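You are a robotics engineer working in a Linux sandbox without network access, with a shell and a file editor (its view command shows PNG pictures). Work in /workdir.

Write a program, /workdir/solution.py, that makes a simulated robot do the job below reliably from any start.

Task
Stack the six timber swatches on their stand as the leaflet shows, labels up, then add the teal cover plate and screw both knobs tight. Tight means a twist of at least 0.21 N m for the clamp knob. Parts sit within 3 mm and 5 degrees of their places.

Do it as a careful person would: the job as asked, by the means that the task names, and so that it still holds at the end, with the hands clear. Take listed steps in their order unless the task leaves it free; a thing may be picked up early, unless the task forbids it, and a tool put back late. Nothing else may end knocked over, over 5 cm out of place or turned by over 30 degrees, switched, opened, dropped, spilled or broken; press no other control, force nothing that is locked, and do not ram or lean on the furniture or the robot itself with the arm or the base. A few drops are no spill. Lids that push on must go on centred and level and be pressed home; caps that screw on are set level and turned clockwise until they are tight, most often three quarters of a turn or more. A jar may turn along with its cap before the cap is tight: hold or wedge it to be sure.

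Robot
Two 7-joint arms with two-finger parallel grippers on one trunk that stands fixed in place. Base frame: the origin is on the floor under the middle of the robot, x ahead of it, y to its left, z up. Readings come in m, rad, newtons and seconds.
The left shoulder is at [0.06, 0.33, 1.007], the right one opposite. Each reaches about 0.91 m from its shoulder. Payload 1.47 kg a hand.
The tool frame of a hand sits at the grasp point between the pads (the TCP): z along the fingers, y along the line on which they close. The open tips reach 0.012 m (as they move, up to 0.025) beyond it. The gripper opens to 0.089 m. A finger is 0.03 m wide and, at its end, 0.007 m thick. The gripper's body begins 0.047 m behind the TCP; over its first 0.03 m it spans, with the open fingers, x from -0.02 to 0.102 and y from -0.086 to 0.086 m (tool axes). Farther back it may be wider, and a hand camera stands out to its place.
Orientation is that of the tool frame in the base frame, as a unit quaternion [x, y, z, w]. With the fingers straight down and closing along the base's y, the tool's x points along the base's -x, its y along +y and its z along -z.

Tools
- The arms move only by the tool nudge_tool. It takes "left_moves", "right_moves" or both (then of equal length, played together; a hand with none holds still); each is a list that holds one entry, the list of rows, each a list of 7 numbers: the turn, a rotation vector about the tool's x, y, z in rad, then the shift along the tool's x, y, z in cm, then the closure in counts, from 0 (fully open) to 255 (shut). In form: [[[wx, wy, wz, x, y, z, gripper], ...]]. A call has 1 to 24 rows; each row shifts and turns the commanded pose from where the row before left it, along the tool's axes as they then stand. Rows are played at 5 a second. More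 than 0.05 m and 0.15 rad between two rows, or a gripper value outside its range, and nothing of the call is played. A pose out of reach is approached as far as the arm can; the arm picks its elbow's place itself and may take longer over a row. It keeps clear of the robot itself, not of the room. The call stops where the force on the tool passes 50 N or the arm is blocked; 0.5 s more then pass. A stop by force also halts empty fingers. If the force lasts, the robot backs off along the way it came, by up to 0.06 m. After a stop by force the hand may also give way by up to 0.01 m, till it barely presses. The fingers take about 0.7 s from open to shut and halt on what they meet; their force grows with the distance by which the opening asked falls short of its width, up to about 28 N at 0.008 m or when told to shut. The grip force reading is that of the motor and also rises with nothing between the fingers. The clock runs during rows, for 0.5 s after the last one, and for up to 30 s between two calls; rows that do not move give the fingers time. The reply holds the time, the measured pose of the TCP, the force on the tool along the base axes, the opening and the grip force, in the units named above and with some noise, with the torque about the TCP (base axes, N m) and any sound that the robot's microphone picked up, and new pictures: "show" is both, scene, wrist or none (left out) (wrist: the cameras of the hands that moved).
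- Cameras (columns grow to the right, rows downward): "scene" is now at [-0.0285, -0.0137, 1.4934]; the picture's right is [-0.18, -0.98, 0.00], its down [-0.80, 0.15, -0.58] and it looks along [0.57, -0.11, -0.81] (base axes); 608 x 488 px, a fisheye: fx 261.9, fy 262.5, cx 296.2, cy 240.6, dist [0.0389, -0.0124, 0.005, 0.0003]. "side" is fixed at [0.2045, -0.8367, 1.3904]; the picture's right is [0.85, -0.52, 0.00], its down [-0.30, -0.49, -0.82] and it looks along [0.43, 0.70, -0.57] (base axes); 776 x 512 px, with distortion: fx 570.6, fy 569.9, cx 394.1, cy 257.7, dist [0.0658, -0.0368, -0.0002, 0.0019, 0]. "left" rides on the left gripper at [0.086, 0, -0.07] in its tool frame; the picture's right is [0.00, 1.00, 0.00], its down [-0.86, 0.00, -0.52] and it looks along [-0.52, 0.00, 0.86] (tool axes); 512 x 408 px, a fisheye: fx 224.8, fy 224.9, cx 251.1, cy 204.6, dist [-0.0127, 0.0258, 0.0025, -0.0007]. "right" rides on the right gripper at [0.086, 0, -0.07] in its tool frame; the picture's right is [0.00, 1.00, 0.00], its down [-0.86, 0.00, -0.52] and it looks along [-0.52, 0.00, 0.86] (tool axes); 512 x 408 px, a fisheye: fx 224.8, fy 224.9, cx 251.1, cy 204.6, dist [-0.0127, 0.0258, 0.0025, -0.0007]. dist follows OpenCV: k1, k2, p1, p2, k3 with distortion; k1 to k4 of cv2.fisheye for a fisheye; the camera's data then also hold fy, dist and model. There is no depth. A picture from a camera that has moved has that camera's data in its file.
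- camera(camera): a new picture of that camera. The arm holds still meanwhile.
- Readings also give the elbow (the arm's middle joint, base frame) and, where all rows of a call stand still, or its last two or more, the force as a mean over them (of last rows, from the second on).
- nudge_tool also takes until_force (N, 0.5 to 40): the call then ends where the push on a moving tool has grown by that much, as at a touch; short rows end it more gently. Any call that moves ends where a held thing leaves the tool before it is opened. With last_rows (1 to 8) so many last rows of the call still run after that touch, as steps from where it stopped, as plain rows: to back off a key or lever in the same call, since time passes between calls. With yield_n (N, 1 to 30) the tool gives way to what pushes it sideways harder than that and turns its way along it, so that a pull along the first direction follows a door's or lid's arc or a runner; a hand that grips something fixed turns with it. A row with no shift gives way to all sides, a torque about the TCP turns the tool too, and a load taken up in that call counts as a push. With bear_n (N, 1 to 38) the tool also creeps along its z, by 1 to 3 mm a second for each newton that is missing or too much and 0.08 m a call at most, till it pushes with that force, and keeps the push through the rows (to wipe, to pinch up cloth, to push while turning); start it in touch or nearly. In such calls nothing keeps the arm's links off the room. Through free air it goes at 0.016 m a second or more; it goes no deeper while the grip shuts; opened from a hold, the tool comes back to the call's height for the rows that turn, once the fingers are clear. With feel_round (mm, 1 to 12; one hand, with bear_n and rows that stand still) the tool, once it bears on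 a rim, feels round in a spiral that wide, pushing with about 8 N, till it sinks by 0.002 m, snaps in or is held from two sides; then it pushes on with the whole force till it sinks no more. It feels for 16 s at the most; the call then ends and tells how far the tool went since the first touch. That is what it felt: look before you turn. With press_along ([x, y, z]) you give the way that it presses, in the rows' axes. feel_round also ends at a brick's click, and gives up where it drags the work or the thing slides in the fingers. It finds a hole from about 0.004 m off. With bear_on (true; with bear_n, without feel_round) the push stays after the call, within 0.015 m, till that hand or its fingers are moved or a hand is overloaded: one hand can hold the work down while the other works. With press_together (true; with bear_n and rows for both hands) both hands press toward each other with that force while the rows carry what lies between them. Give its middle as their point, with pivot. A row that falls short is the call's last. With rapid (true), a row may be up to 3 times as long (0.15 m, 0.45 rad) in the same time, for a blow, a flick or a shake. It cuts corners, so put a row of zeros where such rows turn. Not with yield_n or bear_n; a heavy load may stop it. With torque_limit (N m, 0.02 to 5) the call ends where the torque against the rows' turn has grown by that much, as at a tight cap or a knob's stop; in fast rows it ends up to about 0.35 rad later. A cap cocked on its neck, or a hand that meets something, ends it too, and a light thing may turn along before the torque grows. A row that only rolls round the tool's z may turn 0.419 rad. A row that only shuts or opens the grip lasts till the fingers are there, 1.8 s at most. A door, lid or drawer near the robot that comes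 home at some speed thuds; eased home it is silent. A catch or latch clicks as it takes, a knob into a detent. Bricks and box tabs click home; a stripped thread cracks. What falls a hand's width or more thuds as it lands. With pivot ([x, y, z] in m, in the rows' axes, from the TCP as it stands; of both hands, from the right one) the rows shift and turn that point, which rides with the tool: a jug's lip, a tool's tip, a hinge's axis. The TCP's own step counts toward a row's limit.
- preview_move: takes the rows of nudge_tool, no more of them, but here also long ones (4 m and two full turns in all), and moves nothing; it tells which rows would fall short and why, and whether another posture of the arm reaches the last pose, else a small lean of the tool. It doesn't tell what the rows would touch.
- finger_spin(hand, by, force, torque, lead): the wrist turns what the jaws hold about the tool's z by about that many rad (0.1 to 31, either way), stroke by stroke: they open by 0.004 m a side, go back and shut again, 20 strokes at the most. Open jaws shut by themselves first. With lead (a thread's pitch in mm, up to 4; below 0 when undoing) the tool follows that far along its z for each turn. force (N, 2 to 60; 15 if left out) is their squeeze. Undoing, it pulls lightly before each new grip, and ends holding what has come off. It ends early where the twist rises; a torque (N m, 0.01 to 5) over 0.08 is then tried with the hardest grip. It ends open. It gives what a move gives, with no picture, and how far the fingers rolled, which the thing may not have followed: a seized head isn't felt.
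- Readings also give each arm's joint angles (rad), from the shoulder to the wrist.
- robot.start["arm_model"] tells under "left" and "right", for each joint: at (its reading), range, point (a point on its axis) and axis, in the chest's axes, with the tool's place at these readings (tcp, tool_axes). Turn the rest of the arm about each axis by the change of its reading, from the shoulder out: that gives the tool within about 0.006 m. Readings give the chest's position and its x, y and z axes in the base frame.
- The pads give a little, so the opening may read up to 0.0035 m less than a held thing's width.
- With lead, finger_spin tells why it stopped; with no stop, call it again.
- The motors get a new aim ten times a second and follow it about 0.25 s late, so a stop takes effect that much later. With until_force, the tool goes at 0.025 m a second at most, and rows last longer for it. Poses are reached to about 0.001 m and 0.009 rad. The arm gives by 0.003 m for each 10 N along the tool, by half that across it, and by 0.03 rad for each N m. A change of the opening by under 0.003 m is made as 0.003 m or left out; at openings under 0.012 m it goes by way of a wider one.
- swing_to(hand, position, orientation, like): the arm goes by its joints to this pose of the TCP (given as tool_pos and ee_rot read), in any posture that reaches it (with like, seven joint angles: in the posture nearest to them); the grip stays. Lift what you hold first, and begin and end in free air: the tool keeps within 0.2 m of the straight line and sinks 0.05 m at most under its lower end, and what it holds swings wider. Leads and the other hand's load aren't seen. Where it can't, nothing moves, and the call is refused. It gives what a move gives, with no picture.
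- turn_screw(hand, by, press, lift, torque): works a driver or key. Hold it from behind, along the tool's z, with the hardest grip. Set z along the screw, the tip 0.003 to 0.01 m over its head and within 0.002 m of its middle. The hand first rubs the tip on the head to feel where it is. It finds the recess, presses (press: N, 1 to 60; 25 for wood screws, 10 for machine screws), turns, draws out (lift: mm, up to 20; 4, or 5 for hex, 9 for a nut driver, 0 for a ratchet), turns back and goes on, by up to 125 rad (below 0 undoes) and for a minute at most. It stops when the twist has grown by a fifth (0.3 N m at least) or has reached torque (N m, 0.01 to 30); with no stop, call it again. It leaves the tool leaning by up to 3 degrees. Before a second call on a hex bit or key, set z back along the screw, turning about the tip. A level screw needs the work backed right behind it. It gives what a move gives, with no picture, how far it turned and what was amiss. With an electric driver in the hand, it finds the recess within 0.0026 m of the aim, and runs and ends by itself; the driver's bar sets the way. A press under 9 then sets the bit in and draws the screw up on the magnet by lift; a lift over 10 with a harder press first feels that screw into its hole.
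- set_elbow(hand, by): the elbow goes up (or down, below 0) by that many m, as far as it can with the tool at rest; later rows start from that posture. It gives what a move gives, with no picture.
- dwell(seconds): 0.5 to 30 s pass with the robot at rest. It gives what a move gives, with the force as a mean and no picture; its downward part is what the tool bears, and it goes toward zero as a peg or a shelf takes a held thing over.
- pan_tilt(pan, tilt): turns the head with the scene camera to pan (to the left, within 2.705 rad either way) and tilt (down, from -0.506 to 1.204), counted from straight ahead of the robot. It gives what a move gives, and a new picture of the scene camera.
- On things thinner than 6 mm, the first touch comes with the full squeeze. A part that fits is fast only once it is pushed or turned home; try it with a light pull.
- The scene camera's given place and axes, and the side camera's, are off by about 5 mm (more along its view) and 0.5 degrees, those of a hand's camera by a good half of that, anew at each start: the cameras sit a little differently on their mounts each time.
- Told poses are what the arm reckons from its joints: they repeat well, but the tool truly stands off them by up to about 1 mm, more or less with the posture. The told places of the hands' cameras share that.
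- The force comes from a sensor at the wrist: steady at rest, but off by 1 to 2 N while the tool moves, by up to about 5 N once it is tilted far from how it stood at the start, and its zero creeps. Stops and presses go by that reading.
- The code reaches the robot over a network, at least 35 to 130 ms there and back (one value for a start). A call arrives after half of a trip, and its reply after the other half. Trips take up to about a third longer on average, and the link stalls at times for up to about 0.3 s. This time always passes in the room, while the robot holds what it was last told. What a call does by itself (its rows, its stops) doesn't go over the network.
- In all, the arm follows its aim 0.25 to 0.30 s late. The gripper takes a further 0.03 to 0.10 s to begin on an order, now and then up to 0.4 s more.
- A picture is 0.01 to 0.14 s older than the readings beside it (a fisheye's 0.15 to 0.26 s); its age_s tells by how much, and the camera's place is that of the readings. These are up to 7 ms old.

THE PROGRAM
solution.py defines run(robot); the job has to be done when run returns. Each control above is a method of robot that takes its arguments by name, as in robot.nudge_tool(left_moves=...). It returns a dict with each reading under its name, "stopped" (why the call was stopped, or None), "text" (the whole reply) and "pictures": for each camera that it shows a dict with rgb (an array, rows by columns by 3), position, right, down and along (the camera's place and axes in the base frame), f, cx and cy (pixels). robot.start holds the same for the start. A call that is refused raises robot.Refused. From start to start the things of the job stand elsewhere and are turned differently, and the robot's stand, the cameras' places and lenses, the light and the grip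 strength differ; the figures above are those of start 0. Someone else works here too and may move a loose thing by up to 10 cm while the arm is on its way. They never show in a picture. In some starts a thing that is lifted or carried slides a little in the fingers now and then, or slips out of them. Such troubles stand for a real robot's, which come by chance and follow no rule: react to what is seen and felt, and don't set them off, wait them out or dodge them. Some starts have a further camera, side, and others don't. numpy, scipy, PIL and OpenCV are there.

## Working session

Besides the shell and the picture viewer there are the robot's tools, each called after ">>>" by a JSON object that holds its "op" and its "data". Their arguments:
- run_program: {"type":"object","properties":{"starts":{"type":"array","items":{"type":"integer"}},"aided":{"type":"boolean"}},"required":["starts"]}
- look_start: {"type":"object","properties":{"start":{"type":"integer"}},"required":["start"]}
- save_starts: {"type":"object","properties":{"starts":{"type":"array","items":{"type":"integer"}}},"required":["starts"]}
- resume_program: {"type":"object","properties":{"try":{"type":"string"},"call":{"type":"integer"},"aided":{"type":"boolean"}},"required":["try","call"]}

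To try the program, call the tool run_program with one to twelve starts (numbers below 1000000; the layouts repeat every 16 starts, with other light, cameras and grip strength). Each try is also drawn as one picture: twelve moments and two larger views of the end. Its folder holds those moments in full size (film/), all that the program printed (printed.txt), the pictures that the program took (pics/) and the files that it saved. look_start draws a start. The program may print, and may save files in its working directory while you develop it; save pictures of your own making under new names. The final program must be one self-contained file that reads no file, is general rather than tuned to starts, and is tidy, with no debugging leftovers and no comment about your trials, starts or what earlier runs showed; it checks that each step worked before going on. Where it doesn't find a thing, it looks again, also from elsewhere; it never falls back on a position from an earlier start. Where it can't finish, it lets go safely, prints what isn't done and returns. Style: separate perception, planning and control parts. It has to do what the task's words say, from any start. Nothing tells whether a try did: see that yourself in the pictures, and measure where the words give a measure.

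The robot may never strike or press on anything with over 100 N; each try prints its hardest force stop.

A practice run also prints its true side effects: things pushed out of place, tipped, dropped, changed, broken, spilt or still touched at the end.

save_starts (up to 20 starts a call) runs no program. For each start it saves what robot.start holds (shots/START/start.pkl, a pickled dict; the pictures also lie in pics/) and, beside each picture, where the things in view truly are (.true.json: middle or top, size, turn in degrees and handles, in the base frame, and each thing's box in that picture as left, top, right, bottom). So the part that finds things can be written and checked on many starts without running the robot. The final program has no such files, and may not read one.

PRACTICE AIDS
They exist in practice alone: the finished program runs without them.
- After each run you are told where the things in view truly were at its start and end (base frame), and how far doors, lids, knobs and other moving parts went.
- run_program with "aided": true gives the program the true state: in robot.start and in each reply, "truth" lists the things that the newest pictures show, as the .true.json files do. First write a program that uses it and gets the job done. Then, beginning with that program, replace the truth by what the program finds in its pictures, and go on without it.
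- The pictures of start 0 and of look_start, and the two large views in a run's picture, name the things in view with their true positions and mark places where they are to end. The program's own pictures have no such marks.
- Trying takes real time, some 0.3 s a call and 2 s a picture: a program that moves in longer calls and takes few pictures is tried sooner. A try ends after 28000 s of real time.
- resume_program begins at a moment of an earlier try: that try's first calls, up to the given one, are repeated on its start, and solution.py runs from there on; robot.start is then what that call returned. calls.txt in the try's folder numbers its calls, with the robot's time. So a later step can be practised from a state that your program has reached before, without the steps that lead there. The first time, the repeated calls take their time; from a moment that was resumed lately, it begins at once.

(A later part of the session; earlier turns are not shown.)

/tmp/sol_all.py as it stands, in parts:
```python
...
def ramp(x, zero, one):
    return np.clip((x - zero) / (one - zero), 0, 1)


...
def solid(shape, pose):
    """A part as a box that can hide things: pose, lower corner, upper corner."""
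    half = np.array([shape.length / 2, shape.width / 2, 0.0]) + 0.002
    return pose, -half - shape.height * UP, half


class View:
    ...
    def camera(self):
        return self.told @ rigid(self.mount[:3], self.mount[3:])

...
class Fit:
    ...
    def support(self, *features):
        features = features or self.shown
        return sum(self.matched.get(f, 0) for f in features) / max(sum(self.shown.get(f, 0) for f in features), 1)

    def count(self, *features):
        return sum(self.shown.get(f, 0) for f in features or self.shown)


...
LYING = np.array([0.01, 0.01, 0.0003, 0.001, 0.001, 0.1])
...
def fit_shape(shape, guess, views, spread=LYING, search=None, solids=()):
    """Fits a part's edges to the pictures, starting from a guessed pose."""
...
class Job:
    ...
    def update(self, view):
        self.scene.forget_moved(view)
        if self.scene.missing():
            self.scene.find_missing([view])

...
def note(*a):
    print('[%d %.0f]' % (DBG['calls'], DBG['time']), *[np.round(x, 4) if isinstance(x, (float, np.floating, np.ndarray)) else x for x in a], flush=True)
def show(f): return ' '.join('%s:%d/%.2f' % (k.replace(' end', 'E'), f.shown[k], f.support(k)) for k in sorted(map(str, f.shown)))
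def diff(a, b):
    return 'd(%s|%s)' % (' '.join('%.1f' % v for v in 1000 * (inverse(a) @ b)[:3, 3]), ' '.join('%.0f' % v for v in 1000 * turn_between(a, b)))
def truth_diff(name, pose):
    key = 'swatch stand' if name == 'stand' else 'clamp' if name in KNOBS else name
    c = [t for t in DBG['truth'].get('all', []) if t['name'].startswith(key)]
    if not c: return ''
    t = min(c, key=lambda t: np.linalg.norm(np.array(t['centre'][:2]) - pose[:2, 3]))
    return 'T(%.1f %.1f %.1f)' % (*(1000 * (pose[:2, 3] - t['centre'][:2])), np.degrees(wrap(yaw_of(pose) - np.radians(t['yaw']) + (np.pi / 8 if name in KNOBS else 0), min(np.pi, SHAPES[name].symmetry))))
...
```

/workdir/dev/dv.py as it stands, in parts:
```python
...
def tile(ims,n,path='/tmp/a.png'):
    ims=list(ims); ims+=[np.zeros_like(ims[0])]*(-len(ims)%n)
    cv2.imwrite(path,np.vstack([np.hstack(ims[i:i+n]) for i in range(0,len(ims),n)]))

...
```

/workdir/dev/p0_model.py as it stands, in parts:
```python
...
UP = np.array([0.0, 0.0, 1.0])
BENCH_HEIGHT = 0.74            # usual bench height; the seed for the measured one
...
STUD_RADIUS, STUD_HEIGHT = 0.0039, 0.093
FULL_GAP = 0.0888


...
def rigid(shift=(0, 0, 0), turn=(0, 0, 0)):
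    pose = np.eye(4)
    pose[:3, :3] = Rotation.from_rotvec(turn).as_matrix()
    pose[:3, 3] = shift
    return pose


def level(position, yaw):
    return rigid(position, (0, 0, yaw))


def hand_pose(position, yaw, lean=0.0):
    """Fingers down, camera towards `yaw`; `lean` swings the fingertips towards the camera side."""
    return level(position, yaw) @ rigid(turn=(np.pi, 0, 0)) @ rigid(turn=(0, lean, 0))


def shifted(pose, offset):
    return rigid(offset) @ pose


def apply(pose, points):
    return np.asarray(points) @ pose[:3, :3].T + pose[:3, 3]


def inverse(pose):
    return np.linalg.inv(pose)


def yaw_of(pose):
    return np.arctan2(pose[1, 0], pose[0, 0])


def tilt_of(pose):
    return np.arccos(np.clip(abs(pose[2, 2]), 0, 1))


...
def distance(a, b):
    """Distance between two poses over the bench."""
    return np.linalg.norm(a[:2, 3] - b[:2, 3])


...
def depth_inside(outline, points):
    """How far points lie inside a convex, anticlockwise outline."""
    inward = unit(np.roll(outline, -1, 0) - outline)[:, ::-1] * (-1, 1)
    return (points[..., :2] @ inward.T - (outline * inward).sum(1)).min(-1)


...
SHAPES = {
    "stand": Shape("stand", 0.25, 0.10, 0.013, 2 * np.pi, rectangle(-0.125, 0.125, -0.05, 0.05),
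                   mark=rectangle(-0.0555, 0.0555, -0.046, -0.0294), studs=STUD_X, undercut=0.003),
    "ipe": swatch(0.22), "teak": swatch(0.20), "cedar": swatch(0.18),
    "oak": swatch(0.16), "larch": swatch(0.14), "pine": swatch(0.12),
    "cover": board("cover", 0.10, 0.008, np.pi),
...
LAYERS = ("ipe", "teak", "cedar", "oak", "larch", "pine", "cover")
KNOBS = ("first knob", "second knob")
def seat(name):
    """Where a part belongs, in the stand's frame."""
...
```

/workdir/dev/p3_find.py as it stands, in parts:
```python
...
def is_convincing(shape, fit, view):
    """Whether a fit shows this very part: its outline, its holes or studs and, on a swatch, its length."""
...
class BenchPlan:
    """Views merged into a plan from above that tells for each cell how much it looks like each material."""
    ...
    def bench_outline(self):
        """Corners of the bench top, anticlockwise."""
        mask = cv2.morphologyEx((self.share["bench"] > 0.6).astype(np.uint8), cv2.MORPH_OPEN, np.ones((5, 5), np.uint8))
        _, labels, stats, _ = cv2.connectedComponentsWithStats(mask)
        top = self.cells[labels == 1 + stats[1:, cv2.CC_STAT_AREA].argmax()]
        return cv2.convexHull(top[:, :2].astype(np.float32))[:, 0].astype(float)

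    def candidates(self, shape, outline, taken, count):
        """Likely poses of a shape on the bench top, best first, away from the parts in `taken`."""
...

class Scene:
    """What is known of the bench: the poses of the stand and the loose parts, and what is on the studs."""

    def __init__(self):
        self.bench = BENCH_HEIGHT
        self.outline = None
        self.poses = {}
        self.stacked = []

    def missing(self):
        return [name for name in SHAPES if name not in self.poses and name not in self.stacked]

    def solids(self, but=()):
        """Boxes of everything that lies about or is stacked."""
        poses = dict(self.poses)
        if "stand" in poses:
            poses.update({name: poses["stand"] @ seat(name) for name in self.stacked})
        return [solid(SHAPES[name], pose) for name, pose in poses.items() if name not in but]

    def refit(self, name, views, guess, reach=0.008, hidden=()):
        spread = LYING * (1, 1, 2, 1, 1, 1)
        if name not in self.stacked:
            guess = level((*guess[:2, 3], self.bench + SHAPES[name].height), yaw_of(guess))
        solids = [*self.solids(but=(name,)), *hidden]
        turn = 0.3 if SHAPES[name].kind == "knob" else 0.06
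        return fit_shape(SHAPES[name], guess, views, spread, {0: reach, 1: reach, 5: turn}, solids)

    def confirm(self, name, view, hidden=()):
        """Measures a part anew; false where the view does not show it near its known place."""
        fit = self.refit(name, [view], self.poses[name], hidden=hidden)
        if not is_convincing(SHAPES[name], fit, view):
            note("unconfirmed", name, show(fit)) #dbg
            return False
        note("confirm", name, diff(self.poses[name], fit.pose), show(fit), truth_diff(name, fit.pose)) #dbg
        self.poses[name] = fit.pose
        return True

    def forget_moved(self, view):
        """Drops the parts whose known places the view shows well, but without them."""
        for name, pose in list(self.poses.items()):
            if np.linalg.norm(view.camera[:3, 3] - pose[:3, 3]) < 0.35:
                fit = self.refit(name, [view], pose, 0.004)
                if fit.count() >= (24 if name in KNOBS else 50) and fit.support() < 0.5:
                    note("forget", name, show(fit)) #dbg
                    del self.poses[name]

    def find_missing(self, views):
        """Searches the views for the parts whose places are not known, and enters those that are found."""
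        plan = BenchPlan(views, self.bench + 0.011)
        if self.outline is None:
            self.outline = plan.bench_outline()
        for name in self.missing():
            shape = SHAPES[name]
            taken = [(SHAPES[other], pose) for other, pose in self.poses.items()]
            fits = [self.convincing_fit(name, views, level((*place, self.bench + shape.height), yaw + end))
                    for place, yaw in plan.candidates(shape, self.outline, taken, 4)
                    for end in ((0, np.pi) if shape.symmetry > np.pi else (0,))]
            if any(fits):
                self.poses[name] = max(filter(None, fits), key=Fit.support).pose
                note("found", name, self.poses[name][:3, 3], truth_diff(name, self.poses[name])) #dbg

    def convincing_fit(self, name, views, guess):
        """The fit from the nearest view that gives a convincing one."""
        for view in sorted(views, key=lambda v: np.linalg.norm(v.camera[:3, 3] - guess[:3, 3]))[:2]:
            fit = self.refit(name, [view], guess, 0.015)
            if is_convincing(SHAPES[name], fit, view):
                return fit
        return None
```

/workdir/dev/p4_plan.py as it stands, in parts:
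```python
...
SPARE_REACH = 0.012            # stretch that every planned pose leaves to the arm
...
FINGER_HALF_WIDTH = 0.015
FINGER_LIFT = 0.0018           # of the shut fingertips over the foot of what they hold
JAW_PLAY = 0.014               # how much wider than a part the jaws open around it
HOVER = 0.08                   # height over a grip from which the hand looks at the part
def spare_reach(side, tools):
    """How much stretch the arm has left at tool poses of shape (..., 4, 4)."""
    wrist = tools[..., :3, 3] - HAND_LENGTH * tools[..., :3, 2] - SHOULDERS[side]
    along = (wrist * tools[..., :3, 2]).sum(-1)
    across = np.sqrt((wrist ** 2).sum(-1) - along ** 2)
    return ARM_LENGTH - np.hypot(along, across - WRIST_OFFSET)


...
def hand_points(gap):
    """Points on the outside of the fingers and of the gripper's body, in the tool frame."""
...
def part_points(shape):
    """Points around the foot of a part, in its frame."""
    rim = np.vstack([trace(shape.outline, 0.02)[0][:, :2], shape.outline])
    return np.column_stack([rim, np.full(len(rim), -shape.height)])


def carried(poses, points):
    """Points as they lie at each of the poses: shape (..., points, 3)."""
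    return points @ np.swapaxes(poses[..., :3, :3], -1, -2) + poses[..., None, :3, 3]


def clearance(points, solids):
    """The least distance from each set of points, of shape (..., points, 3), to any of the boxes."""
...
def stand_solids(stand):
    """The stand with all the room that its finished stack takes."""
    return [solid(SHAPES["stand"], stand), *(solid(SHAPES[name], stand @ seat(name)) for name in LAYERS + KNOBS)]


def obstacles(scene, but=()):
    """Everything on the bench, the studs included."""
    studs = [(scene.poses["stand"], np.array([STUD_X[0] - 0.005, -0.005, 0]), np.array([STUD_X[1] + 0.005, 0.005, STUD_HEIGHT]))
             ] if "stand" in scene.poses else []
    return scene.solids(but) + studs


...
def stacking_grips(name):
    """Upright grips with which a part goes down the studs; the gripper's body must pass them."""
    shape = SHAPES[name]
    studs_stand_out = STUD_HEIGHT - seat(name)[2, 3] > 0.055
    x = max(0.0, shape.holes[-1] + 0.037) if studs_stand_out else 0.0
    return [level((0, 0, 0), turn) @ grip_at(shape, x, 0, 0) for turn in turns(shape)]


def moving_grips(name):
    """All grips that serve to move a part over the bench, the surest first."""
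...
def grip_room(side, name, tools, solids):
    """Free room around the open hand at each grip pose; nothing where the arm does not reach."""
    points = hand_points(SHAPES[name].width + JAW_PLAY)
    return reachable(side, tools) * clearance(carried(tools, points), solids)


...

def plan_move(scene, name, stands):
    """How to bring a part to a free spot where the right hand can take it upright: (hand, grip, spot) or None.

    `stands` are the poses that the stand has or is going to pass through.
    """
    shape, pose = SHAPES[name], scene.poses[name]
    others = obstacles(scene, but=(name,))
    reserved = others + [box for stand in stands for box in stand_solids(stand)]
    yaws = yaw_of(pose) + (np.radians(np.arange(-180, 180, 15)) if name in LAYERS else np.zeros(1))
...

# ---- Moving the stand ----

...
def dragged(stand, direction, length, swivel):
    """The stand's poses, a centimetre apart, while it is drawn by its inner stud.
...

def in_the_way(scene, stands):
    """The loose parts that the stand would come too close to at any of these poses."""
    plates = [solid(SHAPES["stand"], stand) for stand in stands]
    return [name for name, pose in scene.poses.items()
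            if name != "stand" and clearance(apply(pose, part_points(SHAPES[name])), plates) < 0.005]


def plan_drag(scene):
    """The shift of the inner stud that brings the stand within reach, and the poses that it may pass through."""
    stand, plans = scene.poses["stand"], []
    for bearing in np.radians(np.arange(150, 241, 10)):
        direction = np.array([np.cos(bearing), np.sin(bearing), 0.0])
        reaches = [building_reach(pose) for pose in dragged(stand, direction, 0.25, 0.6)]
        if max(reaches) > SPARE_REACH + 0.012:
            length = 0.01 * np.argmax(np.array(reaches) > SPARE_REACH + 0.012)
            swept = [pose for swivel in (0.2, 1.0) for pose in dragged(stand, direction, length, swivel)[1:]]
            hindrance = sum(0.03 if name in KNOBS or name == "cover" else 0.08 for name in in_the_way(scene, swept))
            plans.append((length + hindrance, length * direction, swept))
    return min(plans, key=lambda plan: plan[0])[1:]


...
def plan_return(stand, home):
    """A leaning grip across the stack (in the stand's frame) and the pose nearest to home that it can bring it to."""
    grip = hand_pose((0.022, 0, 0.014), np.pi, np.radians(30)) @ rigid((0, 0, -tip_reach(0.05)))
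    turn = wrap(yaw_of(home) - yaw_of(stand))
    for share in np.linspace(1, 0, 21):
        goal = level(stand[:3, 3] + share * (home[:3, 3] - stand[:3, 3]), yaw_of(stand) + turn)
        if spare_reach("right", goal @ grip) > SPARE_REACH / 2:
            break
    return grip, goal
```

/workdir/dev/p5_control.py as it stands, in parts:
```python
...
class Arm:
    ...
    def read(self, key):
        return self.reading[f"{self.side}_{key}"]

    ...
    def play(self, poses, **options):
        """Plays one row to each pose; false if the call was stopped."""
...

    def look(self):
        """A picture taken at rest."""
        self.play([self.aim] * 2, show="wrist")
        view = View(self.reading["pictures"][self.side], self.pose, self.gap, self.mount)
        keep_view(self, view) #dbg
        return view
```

View /tmp/a.png

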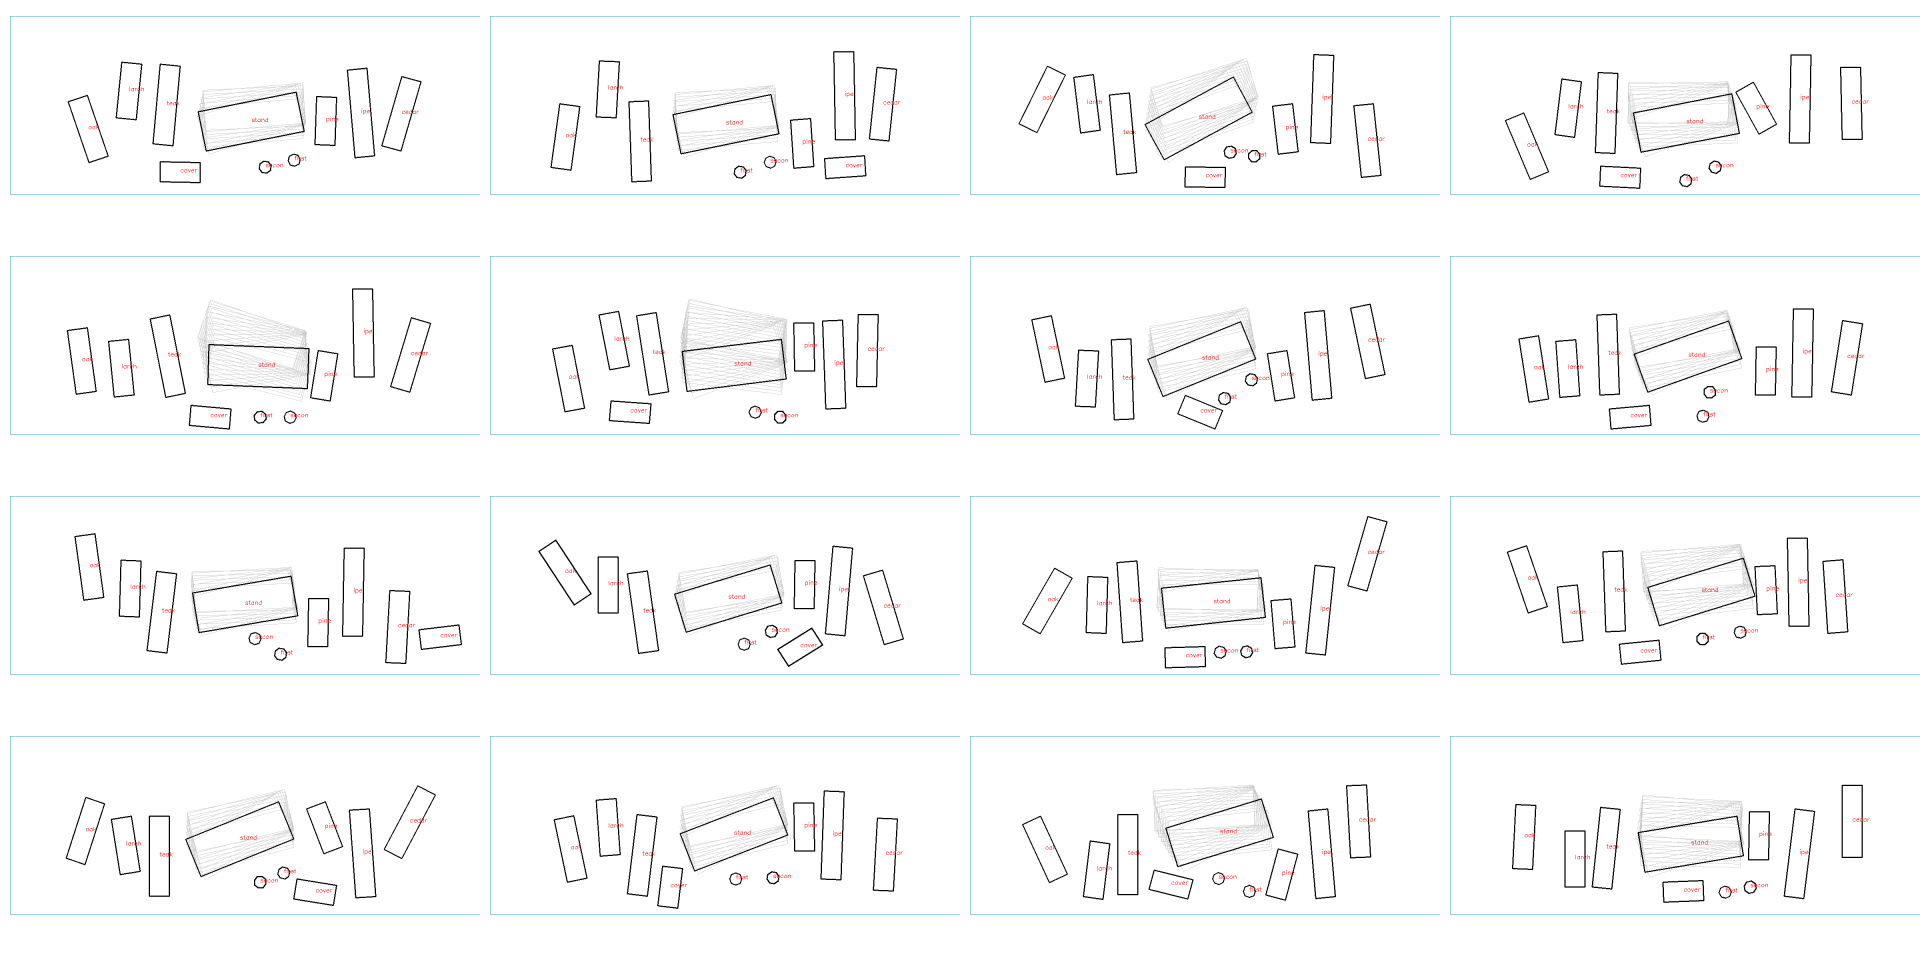

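```bash
cd /workdir/dev; mkdir -p old; cp p*.py old/; python - <<'EOF'
import re
# ---------- p3 ----------
s=open('p3_find.py').read()
a=s.index('class Scene:')
s=s[:a]+'''class Scene:
    """What is known of the bench: the poses of the stand and the loose parts, and what is on the studs."""

    def __init__(self):
        self.bench = BENCH_HEIGHT
        self.outline = None
        self.poses = {}
        self.stacked = []
        self.last_seen = {}            # of the parts that have gone missing

    def missing(self):
        return [name for name in SHAPES if name not in self.poses and name not in self.stacked]

    def lose(self, name, pose=None):
        self.last_seen[name] = self.poses.pop(name, pose)

    def lying(self, name, pose):
        """The pose flat on the bench that is nearest to the given one."""
        return level((*pose[:2, 3], self.bench + SHAPES[name].height), yaw_of(pose))

    def solids(self, but=(), stand=None):
        """Boxes of everything that lies about or is stacked."""
        poses, stand = dict(self.poses), self.poses.get("stand") if stand is None else stand
        if stand is not None:
            poses.update({name: stand @ seat(name) for name in self.stacked})
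        return [solid(SHAPES[name], pose) for name, pose in poses.items() if name not in but]

    def refit(self, name, view, guess, reach=0.008, hidden=()):
        """Fits a part that lies on the bench."""
        solids = [*self.solids((name,), guess if name == "stand" else None), *hidden]
        search = {0: reach, 1: reach, 5: 0.4 if name in KNOBS else 0.06}
        return fit_shape(SHAPES[name], self.lying(name, guess), [view], LYING * (1, 1, 2, 1, 1, 1), search, solids)

    def fit_stacked(self, name, view, stand, hidden=()):
        """Fits a part on the studs, which leave it free only in height and, if it is a knob, in its turn."""
        search = {2: 0.008, 5: 0.4} if name in KNOBS else {0: 0.002, 1: 0.002}
        spread = np.array([0.0007, 0.0007, 0.004, 0.003, 0.003, 0.5 if name in KNOBS else 0.02])
        return fit_shape(SHAPES[name], stand @ seat(name), [view], spread, search, [*self.solids((name,), stand), *hidden])

    def shows_seated(self, name, view, stand, hidden=()):
        fit = self.fit_stacked(name, view, stand, hidden)
        off = inverse(stand @ seat(name)) @ fit.pose
        note("seat?", name, diff(stand @ seat(name), fit.pose), show(fit)) #dbg
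        return fit.count("side") >= 8 and fit.support("side", "label end", "hole end", "mark") > 0.7 and \\
            np.abs(off[:3, 3]).max() < 0.0025 and tilt_of(off) < 0.04

    def shows(self, name, fit, view):
        """Whether a fit shows this very part; a stack hides what tells the stand's ends apart, and does so itself."""
        layers = [layer for layer in self.stacked if layer in LAYERS]
        if name == "stand" and layers:
            return fit.count() >= 40 and fit.support() > 0.7 and self.shows_seated(layers[-1], view, fit.pose)
        return is_convincing(SHAPES[name], fit, view)

    def confirm(self, name, view):
        """Measures a part anew; false where the view does not show it near its known place."""
        fit = self.refit(name, view, self.poses[name])
        if not self.shows(name, fit, view):
            note("unconfirmed", name, show(fit)) #dbg
            return False
        note("confirm", name, diff(self.poses[name], fit.pose), show(fit), truth_diff(name, fit.pose)) #dbg
        self.poses[name] = fit.pose
        return True

    def stand_has_moved(self, view, hidden):
        """Whether a view from beside the stand fails to show it, or the top of its stack, in the known place."""
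        stand, layers = self.poses["stand"], [layer for layer in self.stacked if layer in LAYERS]
        if layers:
            return not self.shows_seated(layers[-1], view, stand, hidden)
        fit = self.refit("stand", view, stand, 0.004, hidden)
        note("staging", diff(stand, fit.pose), show(fit)) #dbg
        return fit.support() < 0.65 or distance(stand, fit.pose) > 0.003

    def forget_moved(self, view):
        """Drops the parts whose known places the view shows well, but without them."""
        for name, pose in list(self.poses.items()):
            if np.linalg.norm(view.camera[:3, 3] - pose[:3, 3]) < 0.35:
                fit = self.refit(name, view, pose, 0.004)
                if fit.count() >= (24 if name in KNOBS else 50) and fit.support() < 0.5:
                    note("forget", name, show(fit)) #dbg
                    self.lose(name)

    def find_missing(self, views):
        """Searches the views for the parts whose places are not known, and enters those that are found."""
        plan = BenchPlan(views, self.bench + 0.011)
        if self.outline is None:
            self.outline = plan.bench_outline()
        for name in self.missing():
            shape = SHAPES[name]
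            taken = [(SHAPES[other], pose) for other, pose in self.poses.items()]
            fits = [self.convincing_fit(name, views, level((*place, self.bench + shape.height), yaw + end))
                    for place, yaw in plan.candidates(shape, self.outline, taken, 4)
                    for end in ((0, np.pi) if shape.symmetry > np.pi else (0,))]
            if any(fits):
                self.poses[name] = max(filter(None, fits), key=Fit.support).pose
                note("found", name, self.poses[name][:3, 3], truth_diff(name, self.poses[name])) #dbg

    def convincing_fit(self, name, views, guess):
        """The fit from the nearest view that gives a convincing one."""
        for view in sorted(views, key=lambda v: np.linalg.norm(v.camera[:3, 3] - guess[:3, 3]))[:2]:
            fit = self.refit(name, view, guess, 0.015)
            if self.shows(name, fit, view):
                return fit
        return None


'''
open('p3_find.py','w').write(s)

# ---------- p4 ----------
s=open('p4_plan.py').read()
s=s.replace("FINGER_LIFT = 0.0018 ","FINGER_LIFT = 0.0010 ")
a=s.index('def plan_move('); b=s.index('# ---- Moving the stand ----')
s=s[:a]+'''class FreeSpots:
    """The places on the bench where a part can lie, clear of the given stand poses, for the right hand to take upright."""

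    def __init__(self, scene, name, pose, stands):
        shape, self.name = SHAPES[name], name
        self.others = obstacles(scene, but=(name,))
        reserved = self.others + [box for stand in stands for box in stand_solids(stand)]
        swings = np.radians(np.arange(-180, 180, 15)) if name in LAYERS else np.zeros(1)
        grid = np.array([rigid((x, y, 0)) for x in np.arange(0.42, 0.8, 0.0125) for y in np.arange(-0.6, 0.35, 0.0125)])
        spots = (grid[:, None] @ np.array([level((0, 0, scene.bench + shape.height), yaw_of(pose) + s) for s in swings]))
        spots, swings = spots.reshape(-1, 4, 4), np.tile(swings, len(grid))
        final = spots[:, None] @ np.array(stacking_grips(name))
        keep = spare_reach("right", shifted(final[:, 0], HOVER * UP)) > SPARE_REACH + 0.008
        keep &= depth_inside(scene.outline, carried(spots, np.pad(shape.outline, ((0, 0), (0, 1))))).min(-1) > 0.012
        spots, swings, final = spots[keep], swings[keep], final[keep]
        room = clearance(carried(spots, part_points(shape)), reserved)
        self.spots, swings, final, room = (values[room > 0.004] for values in (spots, swings, final, room))
        self.room = np.minimum(room, grip_room("right", name, final, reserved).max(-1))
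        self.effort = np.linalg.norm(self.spots[:, :2, 3] - pose[:2, 3], axis=1) + 0.04 * np.abs(swings)
        if name != scene.next_part():      # a part that has to wait keeps off the ground that both hands reach
            self.effort += 0.6 * ramp(self.spots[:, 1, 3], -0.12, -0.02)

    def best(self, side, grip, least_room):
        """The roomiest of the near spots that a hand with this grip can serve, or None."""
        usable = np.minimum(self.room, grip_room(side, self.name, self.spots @ grip, self.others))
        merit = np.minimum(usable, 0.018) - 0.03 * self.effort + (usable > least_room)
        return self.spots[merit.argmax()] if len(usable) and usable.max() > least_room else None


def plan_move(scene, name, stands):
    """How to bring a part to a free spot: (hand, grip, spot), or None."""
    pose = scene.poses[name]
    free = FreeSpots(scene, name, pose, stands)
    for least_room in (0.005, 0.001):
        for grip in moving_grips(name):
            for side in ("right", "left"):
                if grip_room(side, name, pose @ grip, free.others) > least_room:
                    spot = free.best(side, grip, least_room + 0.003)
                    if spot is not None:
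                        return side, grip, spot
    return None


'''+s[b:]
a=s.index('def in_the_way('); b=s.index('def plan_drag(')
s=s[:a]+'''def in_the_way(scene, stands):
    """The loose parts that the stand would touch at any of these poses, or hem in at the last ones."""
    plates = [solid(SHAPES["stand"], stand) for stand in stands]
    neighbours = stand_solids(stands[-1]) + stand_solids(stands[-2])

    def hemmed_in(name, pose):
        tools = pose @ np.array([grip for grip in moving_grips(name) if tilt_of(grip) < 0.3])
        return clearance(carried(tools, hand_points(SHAPES[name].width + JAW_PLAY)), neighbours).max() < 0.004

    return [name for name, pose in scene.poses.items() if name != "stand" and
            (clearance(apply(pose, part_points(SHAPES[name])), plates) < 0.005 or hemmed_in(name, pose))]


'''+s[b:]
s=s.replace('''swept = [pose for swivel in (0.2, 1.0) for pose in dragged(stand, direction, length, swivel)[1:]]''',
 '''ways = [dragged(stand, direction, length, swivel)[1:] for swivel in (0.3, 0.9)]
            swept = [pose for pair in zip(*ways) for pose in pair]''')
s=s.replace("hand_pose((0.022, 0, 0.014), np.pi","hand_pose((0.018, 0, 0.029), np.pi")
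open('p4_plan.py','w').write(s)
s=open('p3_find.py').read()
s=s.replace('''    def lose(self''','''    def next_part(self):
        return next((name for name in LAYERS + KNOBS if name not in self.stacked), None)

    def lose(self''')
open('p3_find.py','w').write(s)

# ---------- p5 ----------
s=open('p5_control.py').read()
s=s.replace('''    def look(self):''','''    def spin(self, turn, torque):
        """Screws what lies between the fingers down by an angle; false if it ended early."""
        self.reading = self.robot.finger_spin(hand=self.side, by=turn, force=30, torque=torque,
                                              lead=float(np.sign(turn)) * 1000 * THREAD_PITCH)
        self.aim, self.opening = self.pose, self.gap
        note("spin", self.reading["stopped"], self.reading.get("fingers rolled"), self.pose[:3, 3], tilt_of(self.pose)) #dbg
        return not self.reading["stopped"]

    def twist(self, turn):
        """Rolls the hand clockwise, as seen from above, and returns the torque against that."""
        self.play([self.aim @ rigid(turn=(0, 0, turn))] * 3)
        return self.read("ft_torque")[2]

    def look(self):''')
open('p5_control.py','w').write(s)
s=open('p0_model.py').read()
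s=s.replace("FULL_GAP = 0.0888\n","THREAD_PITCH = 0.00125\nFULL_GAP = 0.0888\n")
open('p0_model.py','w').write(s)
EOF
cat ../runs/010_start6/printed.txt | cut -c1-170 | head -70; grep -n "stopped\|rolled" ../runs/008_start6/printed.txt | cut -c1-600 | head -3
```

```text
None 4.992
[([0.712, -0.096, 0.793], -64.0), ([0.685, -0.041, 0.829], 116.0), ([0.672, -0.015, 0.841], -62.0), ([0.651, -0.228, 0.748], -97.0)]
[329 718] zero [0.04, 0.05, 0.01]
[332 722] 0 48.157 [0.06, 0.09, 0.01] 0.0288 [0.0, -2.1, -0.4] None
[333 724] 1 45.3888 [0.08, 0.02, 0.01] 0.0288 [0.1, -0.6, -0.3] None
[334 725] 2 42.305 [0.13, -0.02, 0.05] 0.0288 [-0.1, -0.7, -0.3] None
[335 726] 3 39.6233 [0.13, 0.02, 0.03] 0.0288 [0.2, -0.2, -0.3] None
[336 727] 4 36.8333 [0.11, -0.02, 0.03] 0.0288 [-0.2, -0.2, -0.1] None
[337 728] 5 33.6067 [0.0, -0.02, 0.04] 0.0288 [-0.6, -0.1, -0.1] None
[338 730] 6 31.1031 [0.08, -0.04, 0.04] 0.0288 [-0.7, -0.8, -0.1] None
[339 731] 7 28.0165 [0.13, 0.07, 0.07] 0.0288 [0.3, -0.5, 0.1] None
[([0.712, -0.096, 0.793], -64.0), ([0.685, -0.041, 0.829], 116.0), ([0.672, -0.015, 0.841], -83.0), ([0.651, -0.228, 0.748], -97.0)]
[341 733] 8 25.2933 [0.14, 0.04, 0.05] 0.0288 [0.0, -0.2, -0.3] None
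[342 734] 9 22.1473 [0.12, 0.04, 0.07] 0.0288 [0.2, -0.4, -0.3] None
[343 735] 10 19.6968 [0.08, 0.1, 0.05] 0.0288 [-0.1, -0.7, 0.3] None
[344 736] 11 16.5513 [0.11, 0.05, 0.08] 0.0288 [-0.1, -0.2, -0.1] None
[345 738] 12 13.6669 [0.05, 0.08, 0.08] 0.0288 [-0.1, -0.2, 0.0] None
[346 739] 13 10.9074 [0.21, 0.02, 0.08] 0.0288 [0.1, -0.5, -0.2] None
[347 740] 14 8.0237 [0.17, 0.02, 0.07] 0.0288 [1.0, -0.1, -0.1] None
[348 741] 15 5.1583 [0.09, 0.06, 0.07] 0.0288 [1.2, 0.0, -0.1] None
[([0.712, -0.096, 0.793], -64.0), ([0.685, -0.041, 0.829], 116.0), ([0.672, -0.015, 0.841], -105.0), ([0.651, -0.228, 0.748], -97.0)]
[350 744] 16 2.4061 [0.07, 0.07, 0.08] 0.0288 [0.4, 0.2, -0.2] None
[351 745] 17 -0.3438 [0.15, 0.12, 0.06] 0.0288 [-0.1, -0.3, 0.0] None
[352 746] 18 -3.2077 [0.02, -0.11, 0.12] 0.0288 [0.2, 0.0, -0.1] None
[353 747] 19 -6.0737 [0.05, 0.01, 0.16] 0.0288 [-0.1, -0.3, 0.1] None
[354 748] 20 -8.9468 [0.08, 0.03, 0.14] 0.0288 [0.1, -0.1, -0.1] None
[355 750] 21 -11.9341 [0.02, -0.01, 0.18] 0.0288 [0.5, 0.3, -0.2] None
[356 751] 22 -14.7047 [-0.02, -0.03, 0.16] 0.0284 [0.3, 0.4, -0.3] None
[357 752] 23 -17.379 [-0.06, 0.02, 0.22] 0.0284 [0.3, 0.5, -0.1] None
[([0.712, -0.096, 0.793], -64.0), ([0.685, -0.041, 0.829], 116.0), ([0.672, -0.015, 0.841], -127.0), ([0.651, -0.228, 0.748], -97.0)]
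[359 754] 24 -20.1488 [0.16, -0.07, 0.18] 0.0284 [0.7, 0.0, -0.1] None
[360 756] 25 -23.3169 [0.26, -0.1, 0.17] 0.0284 [0.6, -0.2, -0.1] None
[361 757] 26 -26.2383 [-0.08, 0.06, 0.18] 0.0284 [1.3, 0.4, -0.3] None
[362 758] 27 -28.9621 [0.08, -0.05, 0.22] 0.0284 [1.3, 0.2, -0.3] None
[363 759] 28 -31.7964 [0.25, -0.15, 0.19] 0.0284 [-0.2, -0.3, -0.2] None
[364 760] 29 -34.5508 [0.23, 0.07, 0.18] 0.0284 [1.2, 1.6, 0.2] None
[365 762] 30 -37.4497 [0.26, -0.19, 0.2] 0.0284 [0.4, 2.3, -0.2] None
[366 763] 31 -39.9858 [0.27, -0.18, 0.22] 0.0284 [1.5, 3.0, -0.3] None
[([0.712, -0.096, 0.793], -64.0), ([0.685, -0.041, 0.829], 116.0), ([0.672, -0.015, 0.841], -147.0), ([0.651, -0.228, 0.748], -97.0)]
[368 765] 32 -42.8155 [0.21, 0.01, 0.23] 0.0284 [0.9, 2.3, -0.2] None
[369 766] 33 -45.9008 [0.22, -0.04, 0.23] 0.0284 [1.0, 2.3, -0.3] None
[370 768] 34 -48.6697 [0.0, 0.01, 0.25] 0.0288 [1.1, 3.2, -0.2] None
[371 769] 35 -51.5923 [0.11, 0.07, 0.27] 0.0288 [1.6, 3.2, -0.1] None
[372 770] 36 -54.4123 [0.18, -0.06, 0.26] 0.0288 [0.0, 2.3, -0.3] None
[373 771] 37 -57.23 [0.22, -0.02, 0.26] 0.0288 [0.3, 2.1, 0.5] None
[374 772] 38 -60.0014 [0.18, 0.16, 0.3] 0.0288 [2.7, 3.7, -0.2] None
[375 774] 39 -62.7722 [0.19, 0.09, 0.3] 0.0288 [1.4, 3.6, -0.3] None
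[([0.712, -0.096, 0.793], -64.0), ([0.685, -0.041, 0.829], 116.0), ([0.672, -0.015, 0.841], -168.0), ([0.651, -0.228, 0.748], -97.0)]
[377 776] 40 -65.6631 [0.09, 0.02, 0.3] 0.0288 [-0.2, 2.9, 0.4] None
[378 777] 41 -68.6514 [0.08, 0.09, 0.28] 0.0288 [1.4, 3.3, -0.2] None
[379 778] 42 -71.6082 [0.18, -0.08, 0.22] 0.0292 [1.7, 2.7, 0.0] None
[380 779] 43 -74.6339 [0.1, -0.1, 0.19] 0.0292 [2.8, 2.5, -0.3] None
[381 781] 44 -77.4988 [0.18, -0.03, 0.15] 0.0296 [1.4, 1.2, 0.1] None
[382 782] 45 -80.3448 [0.13, 0.1, 0.19] 0.0296 [4.3, 2.1, -0.2] None
[383 783] 46 -83.3527 [0.09, 0.03, 0.11] 0.03 [4.2, 1.4, -0.3] None
[384 784] 47 -86.2736 [0.07, 0.09, 0.16] 0.03 [4.0, 0.5, -0.1] None
[([0.712, -0.096, 0.793], -64.0), ([0.685, -0.041, 0.829], 116.0), ([0.672, -0.015, 0.841], -176.0), ([0.651, -0.228, 0.748], -97.0)]
[([0.712, -0.096, 0.793], -64.0), ([0.685, -0.041, 0.829], 116.0), ([0.672, -0.015, 0.841], -176.0), ([0.651, -0.228, 0.748], -97.0)]
22:[318 531]     r [ 0.6731 -0.0153  0.8587] d(-0.2 0.2 -8.7|-2 -5 -0) F [-1.2, 0.3, -0.5] [0.02, 0.05, -0.02] g 0.0288 {'until_force': 3} stopped in row 6 (
26:{'stopped': None, 'time': 559.8, 'right_tool_pos': [0.6728, -0.0152, 0.8661], 'right_ee_rot': [0.846, -0.533, 0.002, 0.002], 'right_ft_force': [0.2, -0.3, -0.4], 'right_mean force': [0.13, -0.18, -0.36], 'right_ft_torque': [0.08, 0.05, 0.0], 'right_finger_gap': 0.0436, 'right_finger_force': 0.0, 'right_joint angles': [0.745, 0.976, -0.545, 0.958, 0.454, 1.311, 1.415], 'right_elbow': [0.2751, -0.1679, 1.134], 'head pan, tilt': [-0.187, 0.984], 'fingers rolled': 6.283, 'strokes': 3}
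49:fingers rolled: 6.283
```

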